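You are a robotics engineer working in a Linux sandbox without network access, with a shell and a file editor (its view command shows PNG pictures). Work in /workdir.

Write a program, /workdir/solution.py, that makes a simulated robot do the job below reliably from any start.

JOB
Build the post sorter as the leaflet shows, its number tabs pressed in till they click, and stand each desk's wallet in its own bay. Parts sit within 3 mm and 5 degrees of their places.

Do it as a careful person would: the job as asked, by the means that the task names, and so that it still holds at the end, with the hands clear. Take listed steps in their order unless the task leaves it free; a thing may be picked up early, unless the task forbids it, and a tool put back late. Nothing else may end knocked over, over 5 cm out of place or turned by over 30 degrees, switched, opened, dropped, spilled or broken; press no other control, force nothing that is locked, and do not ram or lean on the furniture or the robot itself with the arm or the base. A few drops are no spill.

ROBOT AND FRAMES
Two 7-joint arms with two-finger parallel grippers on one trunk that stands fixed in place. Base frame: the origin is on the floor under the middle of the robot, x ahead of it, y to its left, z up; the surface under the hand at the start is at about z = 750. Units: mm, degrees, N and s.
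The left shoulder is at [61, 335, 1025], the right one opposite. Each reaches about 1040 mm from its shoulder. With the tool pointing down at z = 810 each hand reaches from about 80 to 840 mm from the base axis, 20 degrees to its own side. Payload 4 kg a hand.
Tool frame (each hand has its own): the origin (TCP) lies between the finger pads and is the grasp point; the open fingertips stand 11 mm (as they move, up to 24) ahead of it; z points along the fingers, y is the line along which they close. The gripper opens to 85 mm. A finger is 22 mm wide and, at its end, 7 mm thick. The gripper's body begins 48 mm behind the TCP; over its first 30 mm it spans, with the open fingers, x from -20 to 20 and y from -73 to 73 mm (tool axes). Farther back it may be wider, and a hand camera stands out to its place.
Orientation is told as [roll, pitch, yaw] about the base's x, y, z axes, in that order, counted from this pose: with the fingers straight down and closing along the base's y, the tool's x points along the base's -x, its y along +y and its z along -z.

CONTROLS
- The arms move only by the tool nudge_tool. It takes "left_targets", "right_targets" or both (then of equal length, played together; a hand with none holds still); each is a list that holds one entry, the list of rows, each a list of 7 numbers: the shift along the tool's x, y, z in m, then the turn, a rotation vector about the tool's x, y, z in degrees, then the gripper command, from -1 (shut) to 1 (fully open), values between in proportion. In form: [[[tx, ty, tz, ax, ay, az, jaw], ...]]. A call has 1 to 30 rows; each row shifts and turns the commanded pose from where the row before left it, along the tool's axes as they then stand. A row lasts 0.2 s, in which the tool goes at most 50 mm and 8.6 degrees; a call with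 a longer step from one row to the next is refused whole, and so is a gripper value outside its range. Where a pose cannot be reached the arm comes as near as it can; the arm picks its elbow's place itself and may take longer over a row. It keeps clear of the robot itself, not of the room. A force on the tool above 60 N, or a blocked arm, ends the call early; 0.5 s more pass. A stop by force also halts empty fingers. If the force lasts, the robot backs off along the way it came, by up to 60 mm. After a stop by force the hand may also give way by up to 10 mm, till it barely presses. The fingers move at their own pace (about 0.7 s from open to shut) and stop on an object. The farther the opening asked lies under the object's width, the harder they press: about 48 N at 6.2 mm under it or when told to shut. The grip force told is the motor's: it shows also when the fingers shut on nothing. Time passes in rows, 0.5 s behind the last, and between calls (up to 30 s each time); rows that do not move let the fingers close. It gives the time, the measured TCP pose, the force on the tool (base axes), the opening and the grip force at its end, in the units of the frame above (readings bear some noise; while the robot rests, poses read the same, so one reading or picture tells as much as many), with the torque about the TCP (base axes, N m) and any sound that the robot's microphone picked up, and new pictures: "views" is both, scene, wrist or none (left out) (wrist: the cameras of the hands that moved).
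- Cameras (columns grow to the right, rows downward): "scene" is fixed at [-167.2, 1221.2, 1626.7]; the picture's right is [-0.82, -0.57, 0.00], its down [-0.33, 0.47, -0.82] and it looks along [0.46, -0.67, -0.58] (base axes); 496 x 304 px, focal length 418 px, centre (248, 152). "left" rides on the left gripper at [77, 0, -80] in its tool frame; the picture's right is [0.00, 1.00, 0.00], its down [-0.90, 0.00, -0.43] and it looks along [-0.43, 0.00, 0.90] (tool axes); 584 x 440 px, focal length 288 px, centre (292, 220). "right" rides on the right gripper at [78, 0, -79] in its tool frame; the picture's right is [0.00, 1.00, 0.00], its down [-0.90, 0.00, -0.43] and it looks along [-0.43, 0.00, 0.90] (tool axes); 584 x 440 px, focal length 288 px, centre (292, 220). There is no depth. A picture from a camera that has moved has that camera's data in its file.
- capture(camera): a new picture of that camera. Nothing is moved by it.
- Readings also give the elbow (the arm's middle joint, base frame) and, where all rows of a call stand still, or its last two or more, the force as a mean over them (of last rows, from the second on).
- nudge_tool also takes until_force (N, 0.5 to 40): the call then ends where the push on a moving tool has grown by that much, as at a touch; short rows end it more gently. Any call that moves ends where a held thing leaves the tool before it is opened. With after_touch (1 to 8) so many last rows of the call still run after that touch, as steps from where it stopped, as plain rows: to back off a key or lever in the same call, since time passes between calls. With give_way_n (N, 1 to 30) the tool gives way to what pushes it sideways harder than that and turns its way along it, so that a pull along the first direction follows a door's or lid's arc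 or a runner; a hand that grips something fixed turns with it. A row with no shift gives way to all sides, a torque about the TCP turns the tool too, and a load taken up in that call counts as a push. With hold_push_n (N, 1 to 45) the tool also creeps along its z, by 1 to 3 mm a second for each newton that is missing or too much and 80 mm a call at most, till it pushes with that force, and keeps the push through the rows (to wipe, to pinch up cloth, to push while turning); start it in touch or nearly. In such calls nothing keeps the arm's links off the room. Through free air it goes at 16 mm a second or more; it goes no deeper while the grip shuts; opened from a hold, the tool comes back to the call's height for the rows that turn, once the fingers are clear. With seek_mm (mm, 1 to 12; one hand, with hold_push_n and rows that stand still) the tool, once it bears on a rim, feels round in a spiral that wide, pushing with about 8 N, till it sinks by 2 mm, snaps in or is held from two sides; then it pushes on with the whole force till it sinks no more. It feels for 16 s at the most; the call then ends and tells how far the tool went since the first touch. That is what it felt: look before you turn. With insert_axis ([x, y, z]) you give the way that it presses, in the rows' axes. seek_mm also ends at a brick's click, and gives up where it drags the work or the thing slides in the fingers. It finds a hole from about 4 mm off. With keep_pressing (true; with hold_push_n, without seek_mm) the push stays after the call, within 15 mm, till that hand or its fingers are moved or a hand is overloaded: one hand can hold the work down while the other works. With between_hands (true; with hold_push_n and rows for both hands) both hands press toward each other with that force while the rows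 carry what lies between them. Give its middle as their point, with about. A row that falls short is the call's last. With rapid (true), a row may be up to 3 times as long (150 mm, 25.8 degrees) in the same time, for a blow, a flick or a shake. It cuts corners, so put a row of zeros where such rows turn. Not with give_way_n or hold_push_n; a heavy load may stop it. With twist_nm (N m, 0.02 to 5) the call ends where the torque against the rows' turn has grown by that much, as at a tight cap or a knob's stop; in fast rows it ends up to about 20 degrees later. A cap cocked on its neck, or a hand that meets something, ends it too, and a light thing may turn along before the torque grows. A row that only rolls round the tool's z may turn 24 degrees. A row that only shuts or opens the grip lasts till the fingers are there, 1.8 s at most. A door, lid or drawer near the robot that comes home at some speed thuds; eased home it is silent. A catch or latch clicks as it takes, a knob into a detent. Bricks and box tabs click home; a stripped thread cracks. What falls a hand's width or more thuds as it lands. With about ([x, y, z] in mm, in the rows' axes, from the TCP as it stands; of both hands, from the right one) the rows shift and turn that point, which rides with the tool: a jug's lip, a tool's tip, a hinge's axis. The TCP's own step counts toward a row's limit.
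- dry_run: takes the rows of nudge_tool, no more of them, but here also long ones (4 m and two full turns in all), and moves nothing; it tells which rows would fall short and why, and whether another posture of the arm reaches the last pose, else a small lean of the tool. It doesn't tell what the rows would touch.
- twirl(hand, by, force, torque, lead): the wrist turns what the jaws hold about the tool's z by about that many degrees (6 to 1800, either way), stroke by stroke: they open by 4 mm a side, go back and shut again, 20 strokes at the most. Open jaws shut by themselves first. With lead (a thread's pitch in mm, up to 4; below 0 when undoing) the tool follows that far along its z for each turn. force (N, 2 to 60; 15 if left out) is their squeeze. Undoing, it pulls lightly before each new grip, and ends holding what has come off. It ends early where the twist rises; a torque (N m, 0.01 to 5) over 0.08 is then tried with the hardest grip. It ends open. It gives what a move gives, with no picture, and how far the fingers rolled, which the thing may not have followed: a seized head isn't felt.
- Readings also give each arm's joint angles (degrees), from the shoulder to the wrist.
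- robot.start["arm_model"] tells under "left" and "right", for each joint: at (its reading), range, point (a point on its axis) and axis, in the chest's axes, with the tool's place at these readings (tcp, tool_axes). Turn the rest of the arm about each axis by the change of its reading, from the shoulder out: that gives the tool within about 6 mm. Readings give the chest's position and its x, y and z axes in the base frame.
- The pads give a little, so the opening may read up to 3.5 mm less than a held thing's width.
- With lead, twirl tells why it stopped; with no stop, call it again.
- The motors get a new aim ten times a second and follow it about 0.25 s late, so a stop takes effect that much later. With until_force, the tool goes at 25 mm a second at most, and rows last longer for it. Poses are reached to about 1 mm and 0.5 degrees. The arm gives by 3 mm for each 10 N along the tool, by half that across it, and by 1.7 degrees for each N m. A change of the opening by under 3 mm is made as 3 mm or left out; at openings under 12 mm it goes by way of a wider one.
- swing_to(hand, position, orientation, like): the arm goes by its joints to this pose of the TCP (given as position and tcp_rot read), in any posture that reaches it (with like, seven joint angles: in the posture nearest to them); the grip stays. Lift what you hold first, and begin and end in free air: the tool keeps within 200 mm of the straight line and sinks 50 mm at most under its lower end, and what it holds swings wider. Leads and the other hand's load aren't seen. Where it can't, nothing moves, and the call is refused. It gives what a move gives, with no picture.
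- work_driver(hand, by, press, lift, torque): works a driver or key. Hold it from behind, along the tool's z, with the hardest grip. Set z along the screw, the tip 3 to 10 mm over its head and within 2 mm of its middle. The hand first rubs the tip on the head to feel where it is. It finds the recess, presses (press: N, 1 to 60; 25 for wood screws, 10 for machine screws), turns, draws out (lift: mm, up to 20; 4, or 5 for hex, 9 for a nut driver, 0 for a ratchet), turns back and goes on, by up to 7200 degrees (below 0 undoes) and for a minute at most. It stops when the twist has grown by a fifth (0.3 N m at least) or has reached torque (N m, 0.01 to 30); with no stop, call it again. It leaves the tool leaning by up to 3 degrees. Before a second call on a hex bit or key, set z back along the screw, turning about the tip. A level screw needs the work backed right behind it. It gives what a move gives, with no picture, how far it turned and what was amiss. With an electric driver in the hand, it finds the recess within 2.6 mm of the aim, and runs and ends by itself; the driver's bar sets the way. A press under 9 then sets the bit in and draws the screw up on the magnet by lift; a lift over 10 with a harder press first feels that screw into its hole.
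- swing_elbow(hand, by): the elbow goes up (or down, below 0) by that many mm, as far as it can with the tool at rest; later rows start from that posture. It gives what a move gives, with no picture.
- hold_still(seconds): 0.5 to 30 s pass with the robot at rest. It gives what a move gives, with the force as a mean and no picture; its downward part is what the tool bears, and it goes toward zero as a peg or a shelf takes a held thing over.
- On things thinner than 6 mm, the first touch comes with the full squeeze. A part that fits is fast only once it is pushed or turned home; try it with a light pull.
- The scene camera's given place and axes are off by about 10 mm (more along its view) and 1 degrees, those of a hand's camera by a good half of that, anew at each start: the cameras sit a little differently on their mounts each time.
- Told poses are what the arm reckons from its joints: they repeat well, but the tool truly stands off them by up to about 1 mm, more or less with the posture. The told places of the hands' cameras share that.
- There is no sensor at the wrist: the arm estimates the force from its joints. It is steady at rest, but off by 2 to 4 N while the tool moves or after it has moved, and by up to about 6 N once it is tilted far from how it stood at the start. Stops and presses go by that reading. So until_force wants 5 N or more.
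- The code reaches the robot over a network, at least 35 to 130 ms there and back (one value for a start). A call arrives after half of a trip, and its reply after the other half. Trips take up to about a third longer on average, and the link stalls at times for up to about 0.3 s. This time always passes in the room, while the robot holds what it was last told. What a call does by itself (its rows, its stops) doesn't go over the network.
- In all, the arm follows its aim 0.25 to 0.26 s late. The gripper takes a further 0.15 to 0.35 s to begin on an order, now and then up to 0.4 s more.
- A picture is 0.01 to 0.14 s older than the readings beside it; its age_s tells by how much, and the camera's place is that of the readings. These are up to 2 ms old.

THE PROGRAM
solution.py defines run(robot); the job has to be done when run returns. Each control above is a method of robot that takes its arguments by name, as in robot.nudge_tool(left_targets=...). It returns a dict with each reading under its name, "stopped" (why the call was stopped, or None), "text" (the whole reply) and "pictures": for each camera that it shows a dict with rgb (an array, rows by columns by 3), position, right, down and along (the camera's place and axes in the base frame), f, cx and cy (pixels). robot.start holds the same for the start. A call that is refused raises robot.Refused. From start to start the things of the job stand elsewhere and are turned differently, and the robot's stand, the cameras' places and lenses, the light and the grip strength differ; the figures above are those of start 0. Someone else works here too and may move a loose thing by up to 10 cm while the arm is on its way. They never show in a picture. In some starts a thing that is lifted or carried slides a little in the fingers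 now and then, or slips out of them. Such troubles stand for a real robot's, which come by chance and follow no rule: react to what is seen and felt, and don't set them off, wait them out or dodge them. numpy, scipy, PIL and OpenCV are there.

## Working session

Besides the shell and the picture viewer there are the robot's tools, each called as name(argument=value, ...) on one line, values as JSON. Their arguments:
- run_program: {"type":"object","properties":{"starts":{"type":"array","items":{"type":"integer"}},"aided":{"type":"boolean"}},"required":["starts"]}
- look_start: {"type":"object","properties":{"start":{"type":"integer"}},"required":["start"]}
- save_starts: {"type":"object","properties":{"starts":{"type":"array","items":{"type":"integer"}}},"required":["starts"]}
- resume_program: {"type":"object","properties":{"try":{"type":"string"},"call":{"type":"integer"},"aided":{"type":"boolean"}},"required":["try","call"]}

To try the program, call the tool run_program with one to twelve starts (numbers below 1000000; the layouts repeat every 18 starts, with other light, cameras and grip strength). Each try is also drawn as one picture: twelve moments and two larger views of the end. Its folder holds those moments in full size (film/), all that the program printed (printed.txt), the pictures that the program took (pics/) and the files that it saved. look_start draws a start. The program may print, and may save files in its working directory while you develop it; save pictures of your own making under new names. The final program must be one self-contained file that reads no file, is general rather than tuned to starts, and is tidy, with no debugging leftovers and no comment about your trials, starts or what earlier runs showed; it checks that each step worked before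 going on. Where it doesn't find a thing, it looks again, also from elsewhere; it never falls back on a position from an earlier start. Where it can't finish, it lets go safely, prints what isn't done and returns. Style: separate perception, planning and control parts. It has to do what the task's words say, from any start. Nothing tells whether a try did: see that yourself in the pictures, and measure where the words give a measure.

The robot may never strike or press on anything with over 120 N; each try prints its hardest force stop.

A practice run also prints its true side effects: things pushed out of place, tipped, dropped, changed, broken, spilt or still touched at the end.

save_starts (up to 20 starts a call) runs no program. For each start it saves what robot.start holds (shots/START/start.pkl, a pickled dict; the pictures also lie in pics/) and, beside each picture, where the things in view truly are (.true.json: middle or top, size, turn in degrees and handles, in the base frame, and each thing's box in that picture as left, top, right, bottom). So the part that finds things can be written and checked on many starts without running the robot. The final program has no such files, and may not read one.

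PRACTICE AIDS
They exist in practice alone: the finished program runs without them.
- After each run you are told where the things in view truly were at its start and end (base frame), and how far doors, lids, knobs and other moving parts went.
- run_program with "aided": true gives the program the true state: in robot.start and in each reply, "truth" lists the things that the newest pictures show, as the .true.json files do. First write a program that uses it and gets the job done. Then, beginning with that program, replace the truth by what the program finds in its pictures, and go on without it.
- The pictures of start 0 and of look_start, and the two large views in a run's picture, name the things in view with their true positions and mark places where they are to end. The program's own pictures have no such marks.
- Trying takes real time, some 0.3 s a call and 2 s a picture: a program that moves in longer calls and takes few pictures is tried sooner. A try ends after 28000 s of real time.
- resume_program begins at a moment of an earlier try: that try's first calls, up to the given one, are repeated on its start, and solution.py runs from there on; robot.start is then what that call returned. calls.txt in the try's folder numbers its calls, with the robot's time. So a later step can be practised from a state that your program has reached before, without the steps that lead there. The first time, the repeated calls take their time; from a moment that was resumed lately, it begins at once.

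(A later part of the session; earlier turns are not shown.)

```bash
cd /workdir && cat src/00_head.py src/10_shapes.py src/20_perception.py
```

```text
"""Builds the post sorter as its leaflet shows and stands the wallets in their bays.

The left hand does the work with its own camera; the right hand is parked.
Parts of this file: geometry, the things' shapes, perception, planning, control, the job.
Units are mm, degrees and N. A pose is a 4 x 4 matrix.
"""
import contextlib
import copy
import functools
import itertools
from dataclasses import dataclass

import cv2
import numpy as np
from scipy import ndimage
from scipy.optimize import least_squares, linear_sum_assignment
from scipy.spatial.transform import Rotation


class Trouble(Exception):
    """A step did not work out."""


# ======================================================================================
# Geometry
# ======================================================================================

def shift(x=0.0, y=0.0, z=0.0):
    pose = np.eye(4)
    pose[:3, 3] = x, y, z
    return pose


def turn(x=0.0, y=0.0, z=0.0):
    """The turn by a rotation vector."""
    pose = np.eye(4)
    pose[:3, :3] = cv2.Rodrigues(np.radians([x, y, z]))[0]
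    return pose


def place(x, y, z, yaw):
    return shift(x, y, z) @ turn(z=yaw)


def nudge(step):
    """The pose for six numbers: a shift and a rotation vector."""
    return shift(*step[:3]) @ turn(*step[3:6])


def step_of(pose):
    """The six numbers of a pose: the inverse of nudge."""
    return np.r_[pose[:3, 3], Rotation.from_matrix(pose[:3, :3]).as_rotvec(degrees=True)]


def inverse(pose):
    back = np.eye(4)
    back[:3, :3] = pose[:3, :3].T
    back[:3, 3] = -pose[:3, :3].T @ pose[:3, 3]
    return back


def apply(pose, points):
    return np.asarray(points, float) @ pose[:3, :3].T + pose[:3, 3]


def wrap(angle, period=360.0):
    return (angle + period / 2) % period - period / 2


def yaw_of(pose):
    """The twist of a pose about the vertical."""
    return np.degrees(np.arctan2(pose[1, 0] - pose[0, 1], pose[0, 0] + pose[1, 1]))


def distance(a, b):
    return float(np.linalg.norm(a[:3, 3] - b[:3, 3]))


def angle_between(a, b):
    return float(np.linalg.norm(step_of(inverse(a) @ b)[3:]))


def at_height(pose, z):
    return shift(z=z - pose[2, 3]) @ pose


DOWN = np.diag([-1.0, 1.0, -1.0, 1.0])  # the tool with its fingers straight down
CORNERS = np.array(list(itertools.product((-1, 1), repeat=3)))


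@dataclass
class Box:
    pose: np.ndarray
    half: np.ndarray

    @staticmethod
    def spanning(x, y, z):
        low, high = np.sort([x, y, z], axis=1).T.astype(float)
        return Box(shift(*(low + high) / 2), (high - low) / 2)

    def moved(self, pose):
        return Box(pose @ self.pose, self.half)

    def grown(self, by):
        return Box(self.pose, self.half + by)

    def gap_to(self, points):
        """Signed distance of points from the box."""
        out = np.abs(apply(inverse(self.pose), points)) - self.half
        return np.linalg.norm(np.maximum(out, 0), axis=-1) + np.minimum(out.max(-1), 0)

    def hides(self, eye, points):
        """Which points lie behind the box as seen from eye."""
        back = inverse(self.pose)
        start = apply(back, eye)
        ray = apply(back, points) - start
        ray[np.abs(ray) < 1e-9] = 1e-9
        a, b = (-self.half - start) / ray, (self.half - start) / ray
        enter, leave = np.minimum(a, b).max(-1), np.maximum(a, b).min(-1)
        return (enter < leave) & (enter < 1) & (leave > 0)


def moved(boxes, pose):
    return [box.moved(pose) for box in boxes]
# ======================================================================================
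# The things' shapes, and their places on the base as the leaflet shows them
# ======================================================================================

TABLE = 750.0
DESKS = ("red", "orange", "yellow", "green", "blue", "purple")  # 007 to 012, left to right
PITCH = 42.0  # from bay to bay
DECK = 19.5  # the base's upper face above the table


class Shape:
    """A solid made of boxes, and samples of the edges that show in a picture.

    An outline is (corners, sign): with sign 1 the picture is darker to the left of the way
    along the corners, as seen from above; with 0 that is not known.
    """

    def __init__(self, boxes, outlines, spacing=4.0):
        self.boxes, self.outlines = boxes, outlines
        points, tangents, signs = [], [], []
        for corners, sign in outlines:
            for a, b in itertools.pairwise(np.array(corners, float)):
                length = np.linalg.norm(b - a)
                end = min(1.5 / length, 0.35)
                for share in np.linspace(end, 1 - end, max(3, round(length / spacing))):
                    points.append(a + share * (b - a))
                    tangents.append((b - a) / length)
                    signs.append(sign)
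        self.points, self.tangents, self.signs = map(np.array, (points, tangents, signs))
        ways = np.abs(self.tangents.reshape(-1, 3)).argmax(1)
        self.weights = np.bincount(ways)[ways] ** -0.7  # the few edges across a long thing count more

    @staticmethod
    def joined(parts):
        """One shape from pairs of a shape and its pose, without the outlines of holes that are filled."""
        boxes, outlines = [], []
        for shape, pose in parts[::-1]:
            for corners, sign in shape.outlines:
                corners = apply(pose, corners)
                if all(box.gap_to(corners).max() > 1.5 for box in boxes):
                    outlines.append((corners, sign))
            boxes += moved(shape.boxes, pose)
        return Shape(boxes, outlines)


def rectangle(x, y, z, sign=0):
    corners = [(x[0], y[0]), (x[1], y[0]), (x[1], y[1]), (x[0], y[1]), (x[0], y[0])]
    return [(*corner, z) for corner in corners], sign


def around(middle, size):
    return middle - size / 2, middle + size / 2


def box_outlines(x, y, z):
    posts = [([(a, b, z[0]), (a, b, z[1])], 0) for a in x for b in y]
    return [rectangle(x, y, z[0]), rectangle(x, y, z[1]), *posts]


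def block(x, y, z, spacing=4.0):
    return Shape([Box.spanning(x, y, z)], box_outlines(x, y, z), spacing)


def base_shape():
    """Origin on the table under its middle, x to the right, y to the back."""
    x, y, lip, stops = around(0, 280), around(0, 246), around(-80, 5.3), around(93.6, 4.3)
    boxes = [Box.spanning(x, y, (0, DECK)), Box.spanning(x, lip, (0, 31.6))]
    outlines = [rectangle(x, y, DECK), rectangle(x, lip, 31.6)]
    for k in range(-3, 4):
        outlines.append(rectangle(around(k * PITCH, 6.4 if abs(k) == 3 else 4.3), (-51, 69), DECK, 1))
    for k in np.arange(6) - 2.5:
        outlines.append(rectangle(around(k * PITCH, 24.4), around(-108, 10.5), DECK, 1))
        outlines.append(rectangle(around(k * PITCH, 27), stops, 31.6))
        boxes.append(Box.spanning(around(k * PITCH, 27), stops, (0, 31.6)))
    return Shape(boxes, outlines)


def plate_shape(thickness):
    """Origin on the top edge, halfway along the plate; y to the high end."""
    x = around(0, thickness)
    runs = [((-96.5, -45.6), (-41, 0), (76.5, 0)), ((77, -8), (90, -8)), ((90.4, 0), (96.3, 0))]
    outlines = [([(side, y, z) for y, z in run], 0) for side in x for run in runs]
    outlines += [([(x[0], y, z), (x[1], y, z)], 0) for y, z in (*runs[0], *runs[2])]
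    slope = Box.spanning(x, (-71.8, 0), (-36, 0)).moved(shift(0, -41, 0) @ turn(x=39.4))
    boxes = [Box.spanning(x, (-41, 76.3), (-94, 0)), Box.spanning(x, (76.3, 96.5), (-94, -8)),
             Box.spanning(x, (-96.5, -41), (-94, -45.6)), Box.spanning(x, (90.4, 96.5), (-8, 0)),
             Box.spanning(x, (-71.5, 47.5), (-109, -94)), slope]
    return Shape(boxes, outlines)


def rail_shape():
    """Origin in the middle of the top face, which is brighter than the shadows beside it."""
    x, y, z = around(0, 276), around(0, 12), (-26, 0)
    sides = [([(138 * way, -6 * way, 0), (-138 * way, -6 * way, 0)], 1) for way in (-1, 1)]
    ends = [([(end, -6, 0), (end, 6, 0), (end, 6, -26), (end, -6, -26), (end, -6, 0)], 0) for end in x]
    return Shape([Box.spanning(x, y, z)], sides + ends)


def stand_shape():
    """The wooden stand for the tabs; origin on the table under its middle."""
    x, y = around(0, 200), around(0, 84)
    holes = [rectangle(around(a, 25.6), around(b, 11.6), STAND_TOP, 1) for a, b in STAND_HOLES]
    return Shape([Box.spanning(x, y, (0, STAND_TOP))], [rectangle(x, y, STAND_TOP), *holes])


def desk_shape():
    """The desk's front right corner: x to the back along the gap to the next desk."""
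    edges = [([(0, -150, 0), (0, -4, 0), (140, -4, 0)], 1), ([(140, 4, 0), (0, 4, 0), (0, 200, 0)], 1)]
    return Shape([Box.spanning((148, 800), (-6, 6), (0, 200))], edges)  # the box is the partition


def tab_shape():
    """Origin in the middle of the head, x along its width, y through its faces, z up."""
    parts = (around(0, 34), around(0, 14), around(0, 21)), (around(0, 23.6), around(0, 9.6), (-20.5, -10.5))
    head, tongue = (box_outlines(*part) for part in parts)
    return Shape([Box.spanning(*part) for part in parts], head + tongue[:1] + tongue[2:], spacing=2.0)


STAND_TOP = 13.0
STAND_HOLES = [(x, y) for x in (-66, 0, 66) for y in (-24, 24)]
BASE, STAND, DESK, TAB = base_shape(), stand_shape(), desk_shape(), tab_shape()
DIVIDER, END_WALL = plate_shape(4), plate_shape(6)
RAIL = rail_shape()
WALLET = block(around(0, 14), around(0, 161.5), (-114, 0))  # origin in the middle of the top face
PLATE_RACK = block(around(0, 230), around(-6, 180), (0, 17.7))
WALLET_RACK = block(around(0, 236), around(0, 184), (0, 30))
PLATE_SEATS = [shift(33 * k, 0, 113) for k in range(-3, 4)]  # in their rack
WALLET_SEATS = [shift(38 * k, 0, 118) for k in np.arange(6) - 2.5]

END_WALLS = {f"{side} end wall": shift(PITCH * k, 20.6, 114.7) for side, k in (("left", -3), ("right", 3))}
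DIVIDERS = {f"divider {k + 3}": shift(PITCH * k, 20.6, 114.7) for k in range(-2, 3)}
RAIL_PLACE = shift(0, 103.9, 124.7)
SOCKETS = {desk: shift(PITCH * (k - 2.5), -108, DECK + 10.5) for k, desk in enumerate(DESKS)}
BAYS = {desk: shift(PITCH * (k - 2.5), 7, DECK + 114) for k, desk in enumerate(DESKS)}


def tab_corners(pose):
    return np.concatenate([apply(pose @ box.pose, box.half * CORNERS) for box in TAB.boxes])


def resting(tab_pose, floor):
    return shift(z=floor - tab_corners(tab_pose)[:, 2].min()) @ tab_pose


def fingertip(width):
    """How far the fingertips stand ahead of the tool's origin at an opening."""
    return float(np.interp(width, (0, 20, 45, 65, 85), (24.3, 24, 22, 18, 11)))


def fingers(width):
    """The fingers and their links as boxes in the tool's frame, for an opening."""
    half, tip = width / 2, fingertip(width)
    knuckle = np.interp(width, (0, 45, 85), (63, 69, 75))
    boxes = []
    for side in (-1, 1):
        for x, y, z in ((11, (half, half + 6.5), (tip - 7, tip)),
                        (11, (half, half + 13), (tip - 38, tip - 7)),
                        (13.5, (half, min(half + 34, knuckle)), (tip - 58, tip - 38)),
                        (13.5, (half, min(half + 50, knuckle)), (tip - 72, tip - 58)),
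                        (13.5, (half, knuckle), (-90, tip - 72)),
                        (20, (half / 2, half + 24), (-90, tip - 50))):
            boxes.append(Box.spanning((-x, x), (side * y[0], side * y[1]), z))
    return boxes


PALM = [Box.spanning((-38, 38), (-45, 45), (-140, -85)),
        Box.spanning((-57, 98), (-20, 20), (-120, -85)),  # with the camera
        Box.spanning((-46, 80), (-46, 46), (-170, -140)),
        Box.spanning((-46, 46), (-46, 46), (-350, -170))]  # the wrist


@dataclass(eq=False)
class Thing:
    name: str
    shape: Shape
    pose: np.ndarray
    carrier: "Thing" = None  # what it stands in
    is_lost: bool = False  # then pose tells only where to look first

    @property
    def boxes(self):
        return [] if self.is_lost else moved(self.shape.boxes, self.pose)


class World:
    """Where the things are believed to be."""

    def __init__(self):
        self.things = {}

    def __getitem__(self, name):
        return self.things[name]

    def add(self, name, shape, pose, carrier=None):
        thing = self.things.setdefault(name, Thing(name, shape, pose))
        thing.pose, thing.carrier, thing.is_lost = pose, carrier, False
        return thing

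    def boxes(self, *but):
        return [box for thing in self.things.values() if thing not in but for box in thing.boxes]

    def riders(self, carrier):
        return [thing for thing in self.things.values() if thing.carrier is carrier]

    def shape_of(self, group):
        """The shape of several things together, in the frame of the first."""
        return Shape.joined([(thing.shape, inverse(group[0].pose) @ thing.pose) for thing in group])

    def move(self, carrier, pose):
        for thing in self.riders(carrier):
            thing.pose = pose @ inverse(carrier.pose) @ thing.pose
        carrier.pose = pose
# ======================================================================================
# Perception: pictures, and shapes matched to their edges
# ======================================================================================

FLAT = (0, 1, 5)  # the ways in which a thing on the table can move: along x and y, about z


def sample(image, pixels):
    pixels = pixels.astype(np.float32)
    return cv2.remap(image, pixels[..., 0], pixels[..., 1], cv2.INTER_LINEAR,
                     borderMode=cv2.BORDER_REPLICATE)


class View:
    """A picture from the hand's camera."""

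    def __init__(self, picture, tool, width, mount, grey):
        self.rgb = cv2.GaussianBlur(picture["rgb"].astype(np.float32), (0, 0), 0.6)
        self.focal = picture["f"]
        self.centre = np.array([picture["cx"], picture["cy"]]) - 0.5
        self.told = shift(*picture["position"])
        axes = np.stack([picture["right"], picture["down"], picture["along"]], 1)
        self.told[:3, :3] = Rotation.from_matrix(axes).as_matrix()
        self.mount, self.grey = mount, grey
        self.tool = tool
        self.fingers = [box.grown(1.5) for box in moved(fingers(width), tool)]
        slopes = np.linalg.norm(np.diff(self.rgb[:230], axis=1), axis=2) / np.sqrt(3)
        self.faint = max(1.2, 2.0 * float(np.percentile(slopes, 40)))  # weaker edges are grain

    @property
    def camera(self):
        return self.told @ self.mount

    @property
    def eye(self):
        return self.camera[:3, 3]

    def project(self, points, camera=None):
        local = apply(inverse(self.camera if camera is None else camera), points)
        return local[..., :2] / np.maximum(local[..., 2:], 1) * self.focal + self.centre

    def on_level(self, pixels, z):
        """Where the pixels' rays meet the height z."""
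        flat = (np.asarray(pixels, float) - self.centre) / self.focal
        rays = np.concatenate([flat, np.ones_like(flat[..., :1])], -1) @ self.camera[:3, :3].T
        return self.eye + rays * (z - self.eye[2]) / np.minimum(rays[..., 2:], -0.05)

    def in_frame(self, pixels, border=4):
        size = np.array(self.rgb.shape[1::-1])
        return ((pixels > border) & (pixels < size - 1 - border)).all(-1)

    def shows(self, points, boxes=()):
        """Which points are in the picture and behind neither the fingers nor the boxes."""
        seen, eye = self.in_frame(self.project(points)), self.eye
        for box in [*self.fingers, *boxes]:
            seen[seen] = ~box.hides(eye, points[seen])
        return seen

    def colour_at(self, points):
        return np.median(sample(self.rgb, self.project(points)[None])[0], axis=0)


def drawn_edges(view, points, tangents):
    """Where edge samples lie in a view, and the ways along and across them."""
    pixels = view.project(points)
    along = view.project(points + 0.1 * tangents) - pixels
    along /= np.linalg.norm(along, axis=1, keepdims=True) + 1e-9
    return pixels, along, np.stack([-along[:, 1], along[:, 0]], 1)


def find_edges(view, points, tangents, signs, reach):
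    """Searches across each edge sample: the pixels found, the ways across, and which were found."""
    pixels, along, across = drawn_edges(view, points, tangents)
    steps = np.arange(-reach - 7, reach + 7.01, 0.5)
    grid = pixels[:, None] + across[:, None] * steps[:, None]
    profile = sum(sample(view.rgb, grid + k * along[:, None]) for k in (-1.5, 0, 1.5)) / 3
    slope = profile[:, 2:] - profile[:, :-2]
    slope = (slope - np.median(slope, axis=1, keepdims=True))[:, 12:-12]  # less that of soft shadows
    steps = steps[14:-14]
    strength = np.where(signs[:, None] == 0, np.linalg.norm(slope, axis=2) / np.sqrt(3),
                        slope.mean(2) * signs[:, None])
    before, middle, after = strength[:, :-2], strength[:, 1:-1], strength[:, 2:]
    peaks = (middle >= before) & (middle > after) & (middle > view.faint)
    nearness = np.exp(-(steps / reach) ** 2)
    best = np.argmax(peaks * nearness * np.sqrt(np.abs(middle)), axis=1)
    rows = np.arange(len(points))
    before, middle, after = before[rows, best], middle[rows, best], after[rows, best]
    offset = steps[best] + 0.25 * (before - after) / np.minimum(before - 2 * middle + after, -1e-6)
    return pixels + across * offset[:, None], across, peaks[rows, best]


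def visible(view, shape, pose, blockers):
    """The numbers of the shape's edge samples that ought to show in the view."""
    own = [box.grown(-0.3) for box in moved(shape.boxes, pose)]
    return np.flatnonzero(view.shows(apply(pose, shape.points), [*own, *blockers]))


def edge_matches(view, shape, pose, chosen, reach):
    """Of the chosen edge samples those that are found in the view: numbers, pixels, ways across."""
    if not len(chosen):
        return chosen, np.zeros((0, 2)), np.zeros((0, 2))
    points, tangents = apply(pose, shape.points[chosen]), shape.tangents[chosen] @ pose[:3, :3].T
    pixels, across, found = find_edges(view, points, tangents, shape.signs[chosen], reach)
    return chosen[found], pixels[found], across[found]


def misses(view, shape, match, pose, camera=None):
    numbers, pixels, across = match
    return ((view.project(apply(pose, shape.points[numbers]), camera) - pixels) * across).sum(1)


def support(views, shape, pose, blockers=(), least=0.15):
    """The share of the shape's visible edges that the pictures bear out.

    It drops where less than the share least of all its edges can be seen.
    """
    good = total = 0
    for view in views:
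        chosen = visible(view, shape, pose, blockers)
        match = edge_matches(view, shape, pose, chosen, 2)
        good += shape.weights[match[0]] @ (np.abs(misses(view, shape, match, pose)) < 1)
        total += shape.weights[chosen].sum()
    return good / max(total, least * shape.weights.sum())


def variations(pose, free, axes=None):
    """A function from values to poses near pose.

    free tells which of the three shifts and three turns, along the axes given, the values are.
    """
    pivot = np.eye(4) if axes is None else axes.copy()
    pivot[:3, 3] = pose[:3, 3]
    rest = inverse(pivot) @ pose

    def posed(values):
        step = np.zeros(6)
        step[list(free)] = values
        return pivot @ nudge(step) @ rest

    return posed


def fit(views, shape, pose, blockers=(), free=FLAT, axes=None, reaches=(5, 3, 2)):
    """The pose near the given one at which the shape's edges lie on those in the pictures."""
    chosen = [visible(view, shape, pose, blockers) for view in views]
    for reach in reaches:
        posed = variations(pose, free, axes)
        matches = [edge_matches(view, shape, pose, numbers, reach) for view, numbers in zip(views, chosen)]

        def errors(values):
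            trial = posed(values)
            return np.concatenate([0.1 * values, *(misses(view, shape, match, trial)
                                                   for view, match in zip(views, matches))])

        pose = posed(least_squares(errors, np.zeros(len(free)), loss="cauchy",
                                   f_scale=max(0.4, reach / 4), max_nfev=8, ftol=1e-3).x)
    return pose


def calibrate(views, base):
    """Finds how the camera sits on the hand from several views of the base, and moves both to fit.

    Returns the views that bore the result out.
    """
    mount = views[0].mount
    found = [(view, *locate([view], BASE, base.pose, 30, 4, free=(0, 1, 2, 5))) for view in views]
    base.pose = at_height(base.pose, TABLE)
    for _ in range(4):
        used = [(view, edge_matches(view, BASE, pose, visible(view, BASE, pose, ()), 2))
                for view, pose, share in found if share > 0.8]
        posed = variations(base.pose, FLAT)

        def errors(values):
            pose, trial = posed(values[6:]), mount @ nudge(values[:6])
            usual = step_of(trial) / (2, 2, 2, 0.2, 0.2, 0.2)
            return np.concatenate([usual, *(misses(view, BASE, match, pose, view.told @ trial)
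                                            for view, match in used)])

        values = least_squares(errors, np.zeros(9), loss="soft_l1", f_scale=0.5, x_scale="jac").x
        base.pose = posed(values[6:])
        mount[:] = mount @ nudge(values[:6])
        poses = [fit([view], BASE, base.pose) for view in views]
        found = [(view, pose, support([view], BASE, pose)) for view, pose in zip(views, poses)]
    return [view for view, pose, share in found if share > 0.8 and distance(pose, base.pose) < 2]


def locate(views, shape, guess, reach, turning, blockers=(), free=FLAT):
    """The best pose of a level shape within reach and turning of a guess, and its support."""
    yaws = yaw_of(guess) + np.arange(-turning, turning + 0.1, 2.0)
    poses = [fit(views, shape, pose, blockers, free)
             for pose in search(views[0], shape, guess[2, 3], guess[:2, 3], reach, yaws)]
    return max(((pose, support(views, shape, pose, blockers)) for pose in poses), key=lambda pair: pair[1])


def search(view, shape, z, middle, reach, yaws, count=3, cell=2.5):
    """The likeliest level poses of a shape with its origin at height z, within reach of middle."""
    usable = np.abs(shape.tangents[:, 2]) < 0.7
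    for box in shape.boxes:
        usable &= box.gap_to(shape.points + (0, 0, 1)) > 0.3
    crosswise = np.abs(shape.tangents[:, 0]) > 0.7
    groups = np.flatnonzero(usable & crosswise), np.flatnonzero(usable & ~crosswise)
    chosen = np.concatenate([group[np.linspace(0, len(group) - 1, min(80, 3 * len(group))).astype(int)]
                             for group in groups])
    points, signs = shape.points[chosen], shape.signs[chosen]
    heights = np.round((points[:, 2] - points[:, 2].max()) / 8) * 8 + points[:, 2].max()
    facing = np.degrees(np.arctan2(-shape.tangents[chosen, 0], shape.tangents[chosen, 1]))
    rim = int(np.linalg.norm(points[:, :2], axis=1).max() / cell) + 2
    inner = int(reach / cell)
    axis = np.arange(-inner - rim, inner + rim + 1) * cell
    x, y = np.meshgrid(middle[0] + axis, middle[1] + axis, indexing="ij")
    maps = {height: edge_maps(view, np.stack([x, y, np.full_like(x, z + height)], -1))
            for height in set(heights)}
    size = 2 * inner + 1
    best, best_yaw = np.zeros((size, size), np.uint16), np.zeros((size, size))
    for yaw in yaws:
        corners = np.round(apply(turn(z=yaw), points)[:, :2] / cell).astype(int) + rim
        ways = np.round((facing + yaw) / 22.5).astype(int) % 16
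        total = np.zeros((size, size), np.uint16)
        for (i, j), way, height, sign in zip(corners, ways, heights, signs):
            total += maps[height][way if sign else 16 + way % 8][i:i + size, j:j + size]
        best_yaw[total > best] = yaw
        best = np.maximum(best, total)
    poses = []
    for _ in range(count):
        i, j = np.unravel_index(best.argmax(), best.shape)
        poses.append(place(x[i + rim, 0], y[0, j + rim], z, best_yaw[i, j]))
        best[max(i - 3, 0):i + 4, max(j - 3, 0):j + 4] = 0
    return poses


def edge_maps(view, grid):
    """For a level grid of points: how clearly the picture brightens along each of 16 ways,
    and then how clearly it changes at all along each of 8."""
    pixels = view.project(grid)
    image = sample(view.rgb, pixels)
    dx, dy = (cv2.Sobel(image, cv2.CV_32F, *order) / 8 for order in ((0, 1), (1, 0)))
    dx, dy = (slope - cv2.medianBlur(slope, 5) for slope in (dx, dy))  # less that of soft shadows
    x, y, xx, xy, yy = (one @ np.full(3, 1 / 3, np.float32) for one in (dx, dy, dx * dx, dx * dy, dy * dy))
    size = np.sqrt(xx + yy) + 1e-6
    clear = np.clip(size / view.faint - 0.5, 0, 1.5) / 1.5 * view.in_frame(pixels)
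    ways = np.float32([(np.cos(angle), np.sin(angle)) for angle in np.arange(16) * np.pi / 8])
    shares = [np.maximum(c * x + s * y, 0) / size for c, s in ways]
    shares += [np.sqrt(np.abs(c * c * xx + 2 * c * s * xy + s * s * yy)) / size for c, s in ways[:8]]
    maps = [cv2.GaussianBlur(np.float32(255 * clear * share ** 6), (0, 0), 0.7) for share in shares]
    return [one.astype(np.uint16) for one in maps]


def discover(views, shape, z, turning, blockers=(), allowed=lambda pose: True, free=FLAT):
    """Searches all that the views show for a level shape: its likely poses, the likeliest first.

    turning is half of the range of yaws in which the shape looks different.
    """
    found = []
    for view in views:
        middle = view.on_level(view.centre * (1, 0.65), z)[:2]
        reach = 0.65 * (view.eye[2] - z)
        for pose in search(view, shape, z, middle, reach, np.arange(-turning, turning, 2.0), count=4):
            pose = fit([view], shape, pose, blockers, free)
            if allowed(pose):
                found.append((support([view], shape, pose, blockers, least=0.45), pose))
    poses = []
    for _, pose in sorted(found, key=lambda pair: -pair[0]):
        if all(distance(pose, other) > 25 for other in poses):
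            poses.append(pose)
    return poses
```

```bash
cd /workdir; cat dev/wrap.py dev/m1.py dev/m2.py; cat build.sh
```

```text
import pickle, copy, time, traceback
np.set_printoptions(suppress=True, linewidth=220, precision=2)
class Counting:
    n = 0; limit = 1700
    def __init__(s, robot): s.robot = robot; s.start = robot.start
    def __getattr__(s, name):
        f = getattr(s.robot, name)
        if name == 'Refused' or not callable(f): return f
        def g(*a, **k):
            t = time.time(); Counting.n += 1; r = f(*a, **k)
            CALLS.append((Counting.n, name, k, {x: y for x, y in r.items() if x not in ('pictures', 'truth')}))
            if r.get('time', 0) > Counting.limit: raise RuntimeError('dev time limit')
            if r.get('heard'): print(f'  {Counting.n} heard', r['heard'])
            if name == 'capture': Counting.pic = r['pictures'][k['camera']]
            REAL[name] = REAL.get(name, 0) + time.time() - t
            return r
        return g
LOG = []; CALLS = []; REAL = {}; AIMS = []
_look = Hand.look
def _logged(self):
    v = _look(self)
    LOG.append(dict(pic={**Counting.pic, 'rgb': cv2.imencode('.png', Counting.pic['rgb'])[1]}, aim=self.aim, n=Counting.n, side=self.side, tool=v.tool, width=self.width, mount=self.mount, joints=self.joints, load=self.load and self.load.name, grey=self.grey,
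                    things={k: (t.pose.copy(), next((n for n, s in globals().items() if s is t.shape), None)) for k, t in self.world.things.items()}))
    return v
Hand.look = _logged
_play = Arm.play
def _played(self, path, **k):
    r = _play(self, path, **k); AIMS.append((Counting.n, self.side, self.aim, self.pose, self.joints, path)); return r
Arm.play = _played
def r1(a): return np.round(np.array(a, float), 1).tolist()
def trace(cls, name, fmt, before=lambda *a, **k: None):
    f = getattr(cls, name)
    def g(*a, **k):
        b = before(*a, **k); r = f(*a, **k); print(f'  {Counting.n} {name}', fmt(r, b, *a, **k)); return r
    setattr(cls, name, g)
def sound(arm): return arm.reading.get('heard', '')
def dstep(a, b): return r1(step_of(inverse(a) @ b))
def force(arm): return r1(arm._read('wrist_force'))
trace(Hand, 'take', lambda r, b, s, th, g: f'{th.name} {s.side} tilt {np.degrees(np.arccos(-s.pose[2,2])):.0f} w {s.width:.1f}/{g.width:.1f} cost {g.cost:.0f} off {dstep(g.tool, s.hold)} t={s.reading["time"]:.0f}')
trace(Hand, 'lower', lambda r, b, s, goal, *a, **k: f'above {r:.1f} err {dstep(goal, s.load.pose)} F {force(s)} {sound(s)}')
trace(Hand, 'press', lambda r, b, s, tool, f: f'{f} above {r:.1f} {s.sounds}')
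trace(Hand, 'drag', lambda r, b, s, th, tool, way: f'{th.name} {r1(way[:2,3])} {s.side}')
trace(Scout, 'confirm', lambda r, b, s, v, th: f'{th.name} {r} {dstep(b, th.pose)} sup {support([v], th.shape, th.pose, s.world.boxes(th)):.2f}', lambda s, v, th: th.pose)
trace(Scout, 'confirm_sorter', lambda r, b, s, v: f'{r} {dstep(b, s.world["base"].pose)}', lambda s, v: s.world['base'].pose)
trace(Hand, 'seek', lambda r, b, s, goal, *a, **k: f'above {r:.1f} err {dstep(goal, s.load.pose)} F {force(s)} {s.sounds} t={s.reading["time"]-b:.1f}', lambda s, *a: s.reading['time'])
trace(Scout, 'refind', lambda r, b, s, th: f'{th.name} {dstep(b, th.pose)}', lambda s, th: th.pose)
trace(Arm, 'swing', lambda r, b, s, j: f'{s.side} {r1(s.joints - j)}')
def state(job):
    return dict(things=[(t.name, next(n for n, s in globals().items() if s is t.shape), t.pose.copy(), t.carrier and t.carrier.name) for t in job.world.things.values()],
        world={k: v for k, v in job.world.__dict__.items() if k != 'things'},
        arms={a.side: {k: copy.deepcopy(v) for k, v in a.__dict__.items() if k in ('aim', 'moves', 'jaw', 'mount', 'grey')} for a in (job.left, job.right)})
def checkpoint(job, tag):
    c = next(c for c in CALLS[::-1] if c[1] != 'capture')
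    pickle.dump((c[0], state(job)), open(f'ck_{tag}.pkl', 'wb')); print(f'== checkpoint {tag} call {c[0]} t={c[3].get("time")}')
def restored(robot, path, S):
    st = pickle.load(open(f'/workdir/shots/{S}/start.pkl', 'rb')); robot.start = {**st, **robot.start}
    Counting.n, d = pickle.load(open(path, 'rb')); job = Job(robot)
    for name, sh, pose, _ in d['things']: job.world.add(name, globals()[sh], pose)
    for name, _, _, c in d['things']: job.world[name].carrier = c and job.world[c]
    job.world.__dict__.update(d['world'])
    for a in (job.left, job.right): a.__dict__.update(d['arms'][a.side])
    return job
def run(robot):
    import sys, builtins
    out = open('trace.txt', 'w', buffering=1); brief = []
    def p(*a):
        builtins.print(*a, file=out)
        if not str(a[0]).startswith(('  ', '==')): brief.append(' '.join(map(str, a)))
    globals()['print'] = p
    t0 = time.time()
    try: main(Counting(robot))
    except Exception: print(traceback.format_exc()[-500:])
    pickle.dump((LOG[:70], CALLS), open('log.pkl', 'wb')); [pickle.dump(LOG[k:k + 70], open(f'log{k // 70}.pkl', 'wb')) for k in range(70, len(LOG), 70)]; pickle.dump(AIMS, open('aims.pkl', 'wb')); builtins.print('\n'.join(brief)[-700:]); builtins.print('real', round(time.time() - t0), 'calls', Counting.n, {k: round(v) for k, v in REAL.items()})
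def resumed(robot, pattern):
    import glob, re
    def miss(f):
        a = pickle.load(open(f, 'rb'))[1]['arms']
        return sum(np.linalg.norm(a[h]['aim'][:3, 3] - robot.start[h + '_position']) for h in a)
    f = min(glob.glob('/workdir/runs/' + pattern), key=miss); print('==', f, miss(f))
    return restored(robot, f, int(re.search(r'start(\d+)', f)[1]) % 18)
def main(robot):
    job = Job(robot); job.scout.survey(); checkpoint(job, 'survey')
    for k, (step, names) in enumerate(job.stages):
        try: job.work_through(step, names)
        except Trouble as e: print('STAGE', e)
        checkpoint(job, f's{k}')
    job.left.park(); job.right.park()
def main(robot):
    job = resumed(robot, '019_start*/ck_survey.pkl'); Counting.limit = 560
    step, names = job.stages[3]
    job.work_through(step, names[::-1])
#!/bin/bash
cd /workdir; python3 - "$@" <<'P'
import sys,glob
parts=[open(f).read().strip('\n') for f in sorted(glob.glob('/workdir/src/*.py'))]
open('/workdir/dev/sol.py','w').write('\n\n\n'.join(parts)+'\n')
parts+=[open(f).read().strip('\n') for f in sys.argv[1:]]
open('/workdir/solution.py','w').write('\n\n\n'.join(parts)+'\n')
P
python3 -c "import ast;ast.parse(open('/workdir/solution.py').read())"
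```

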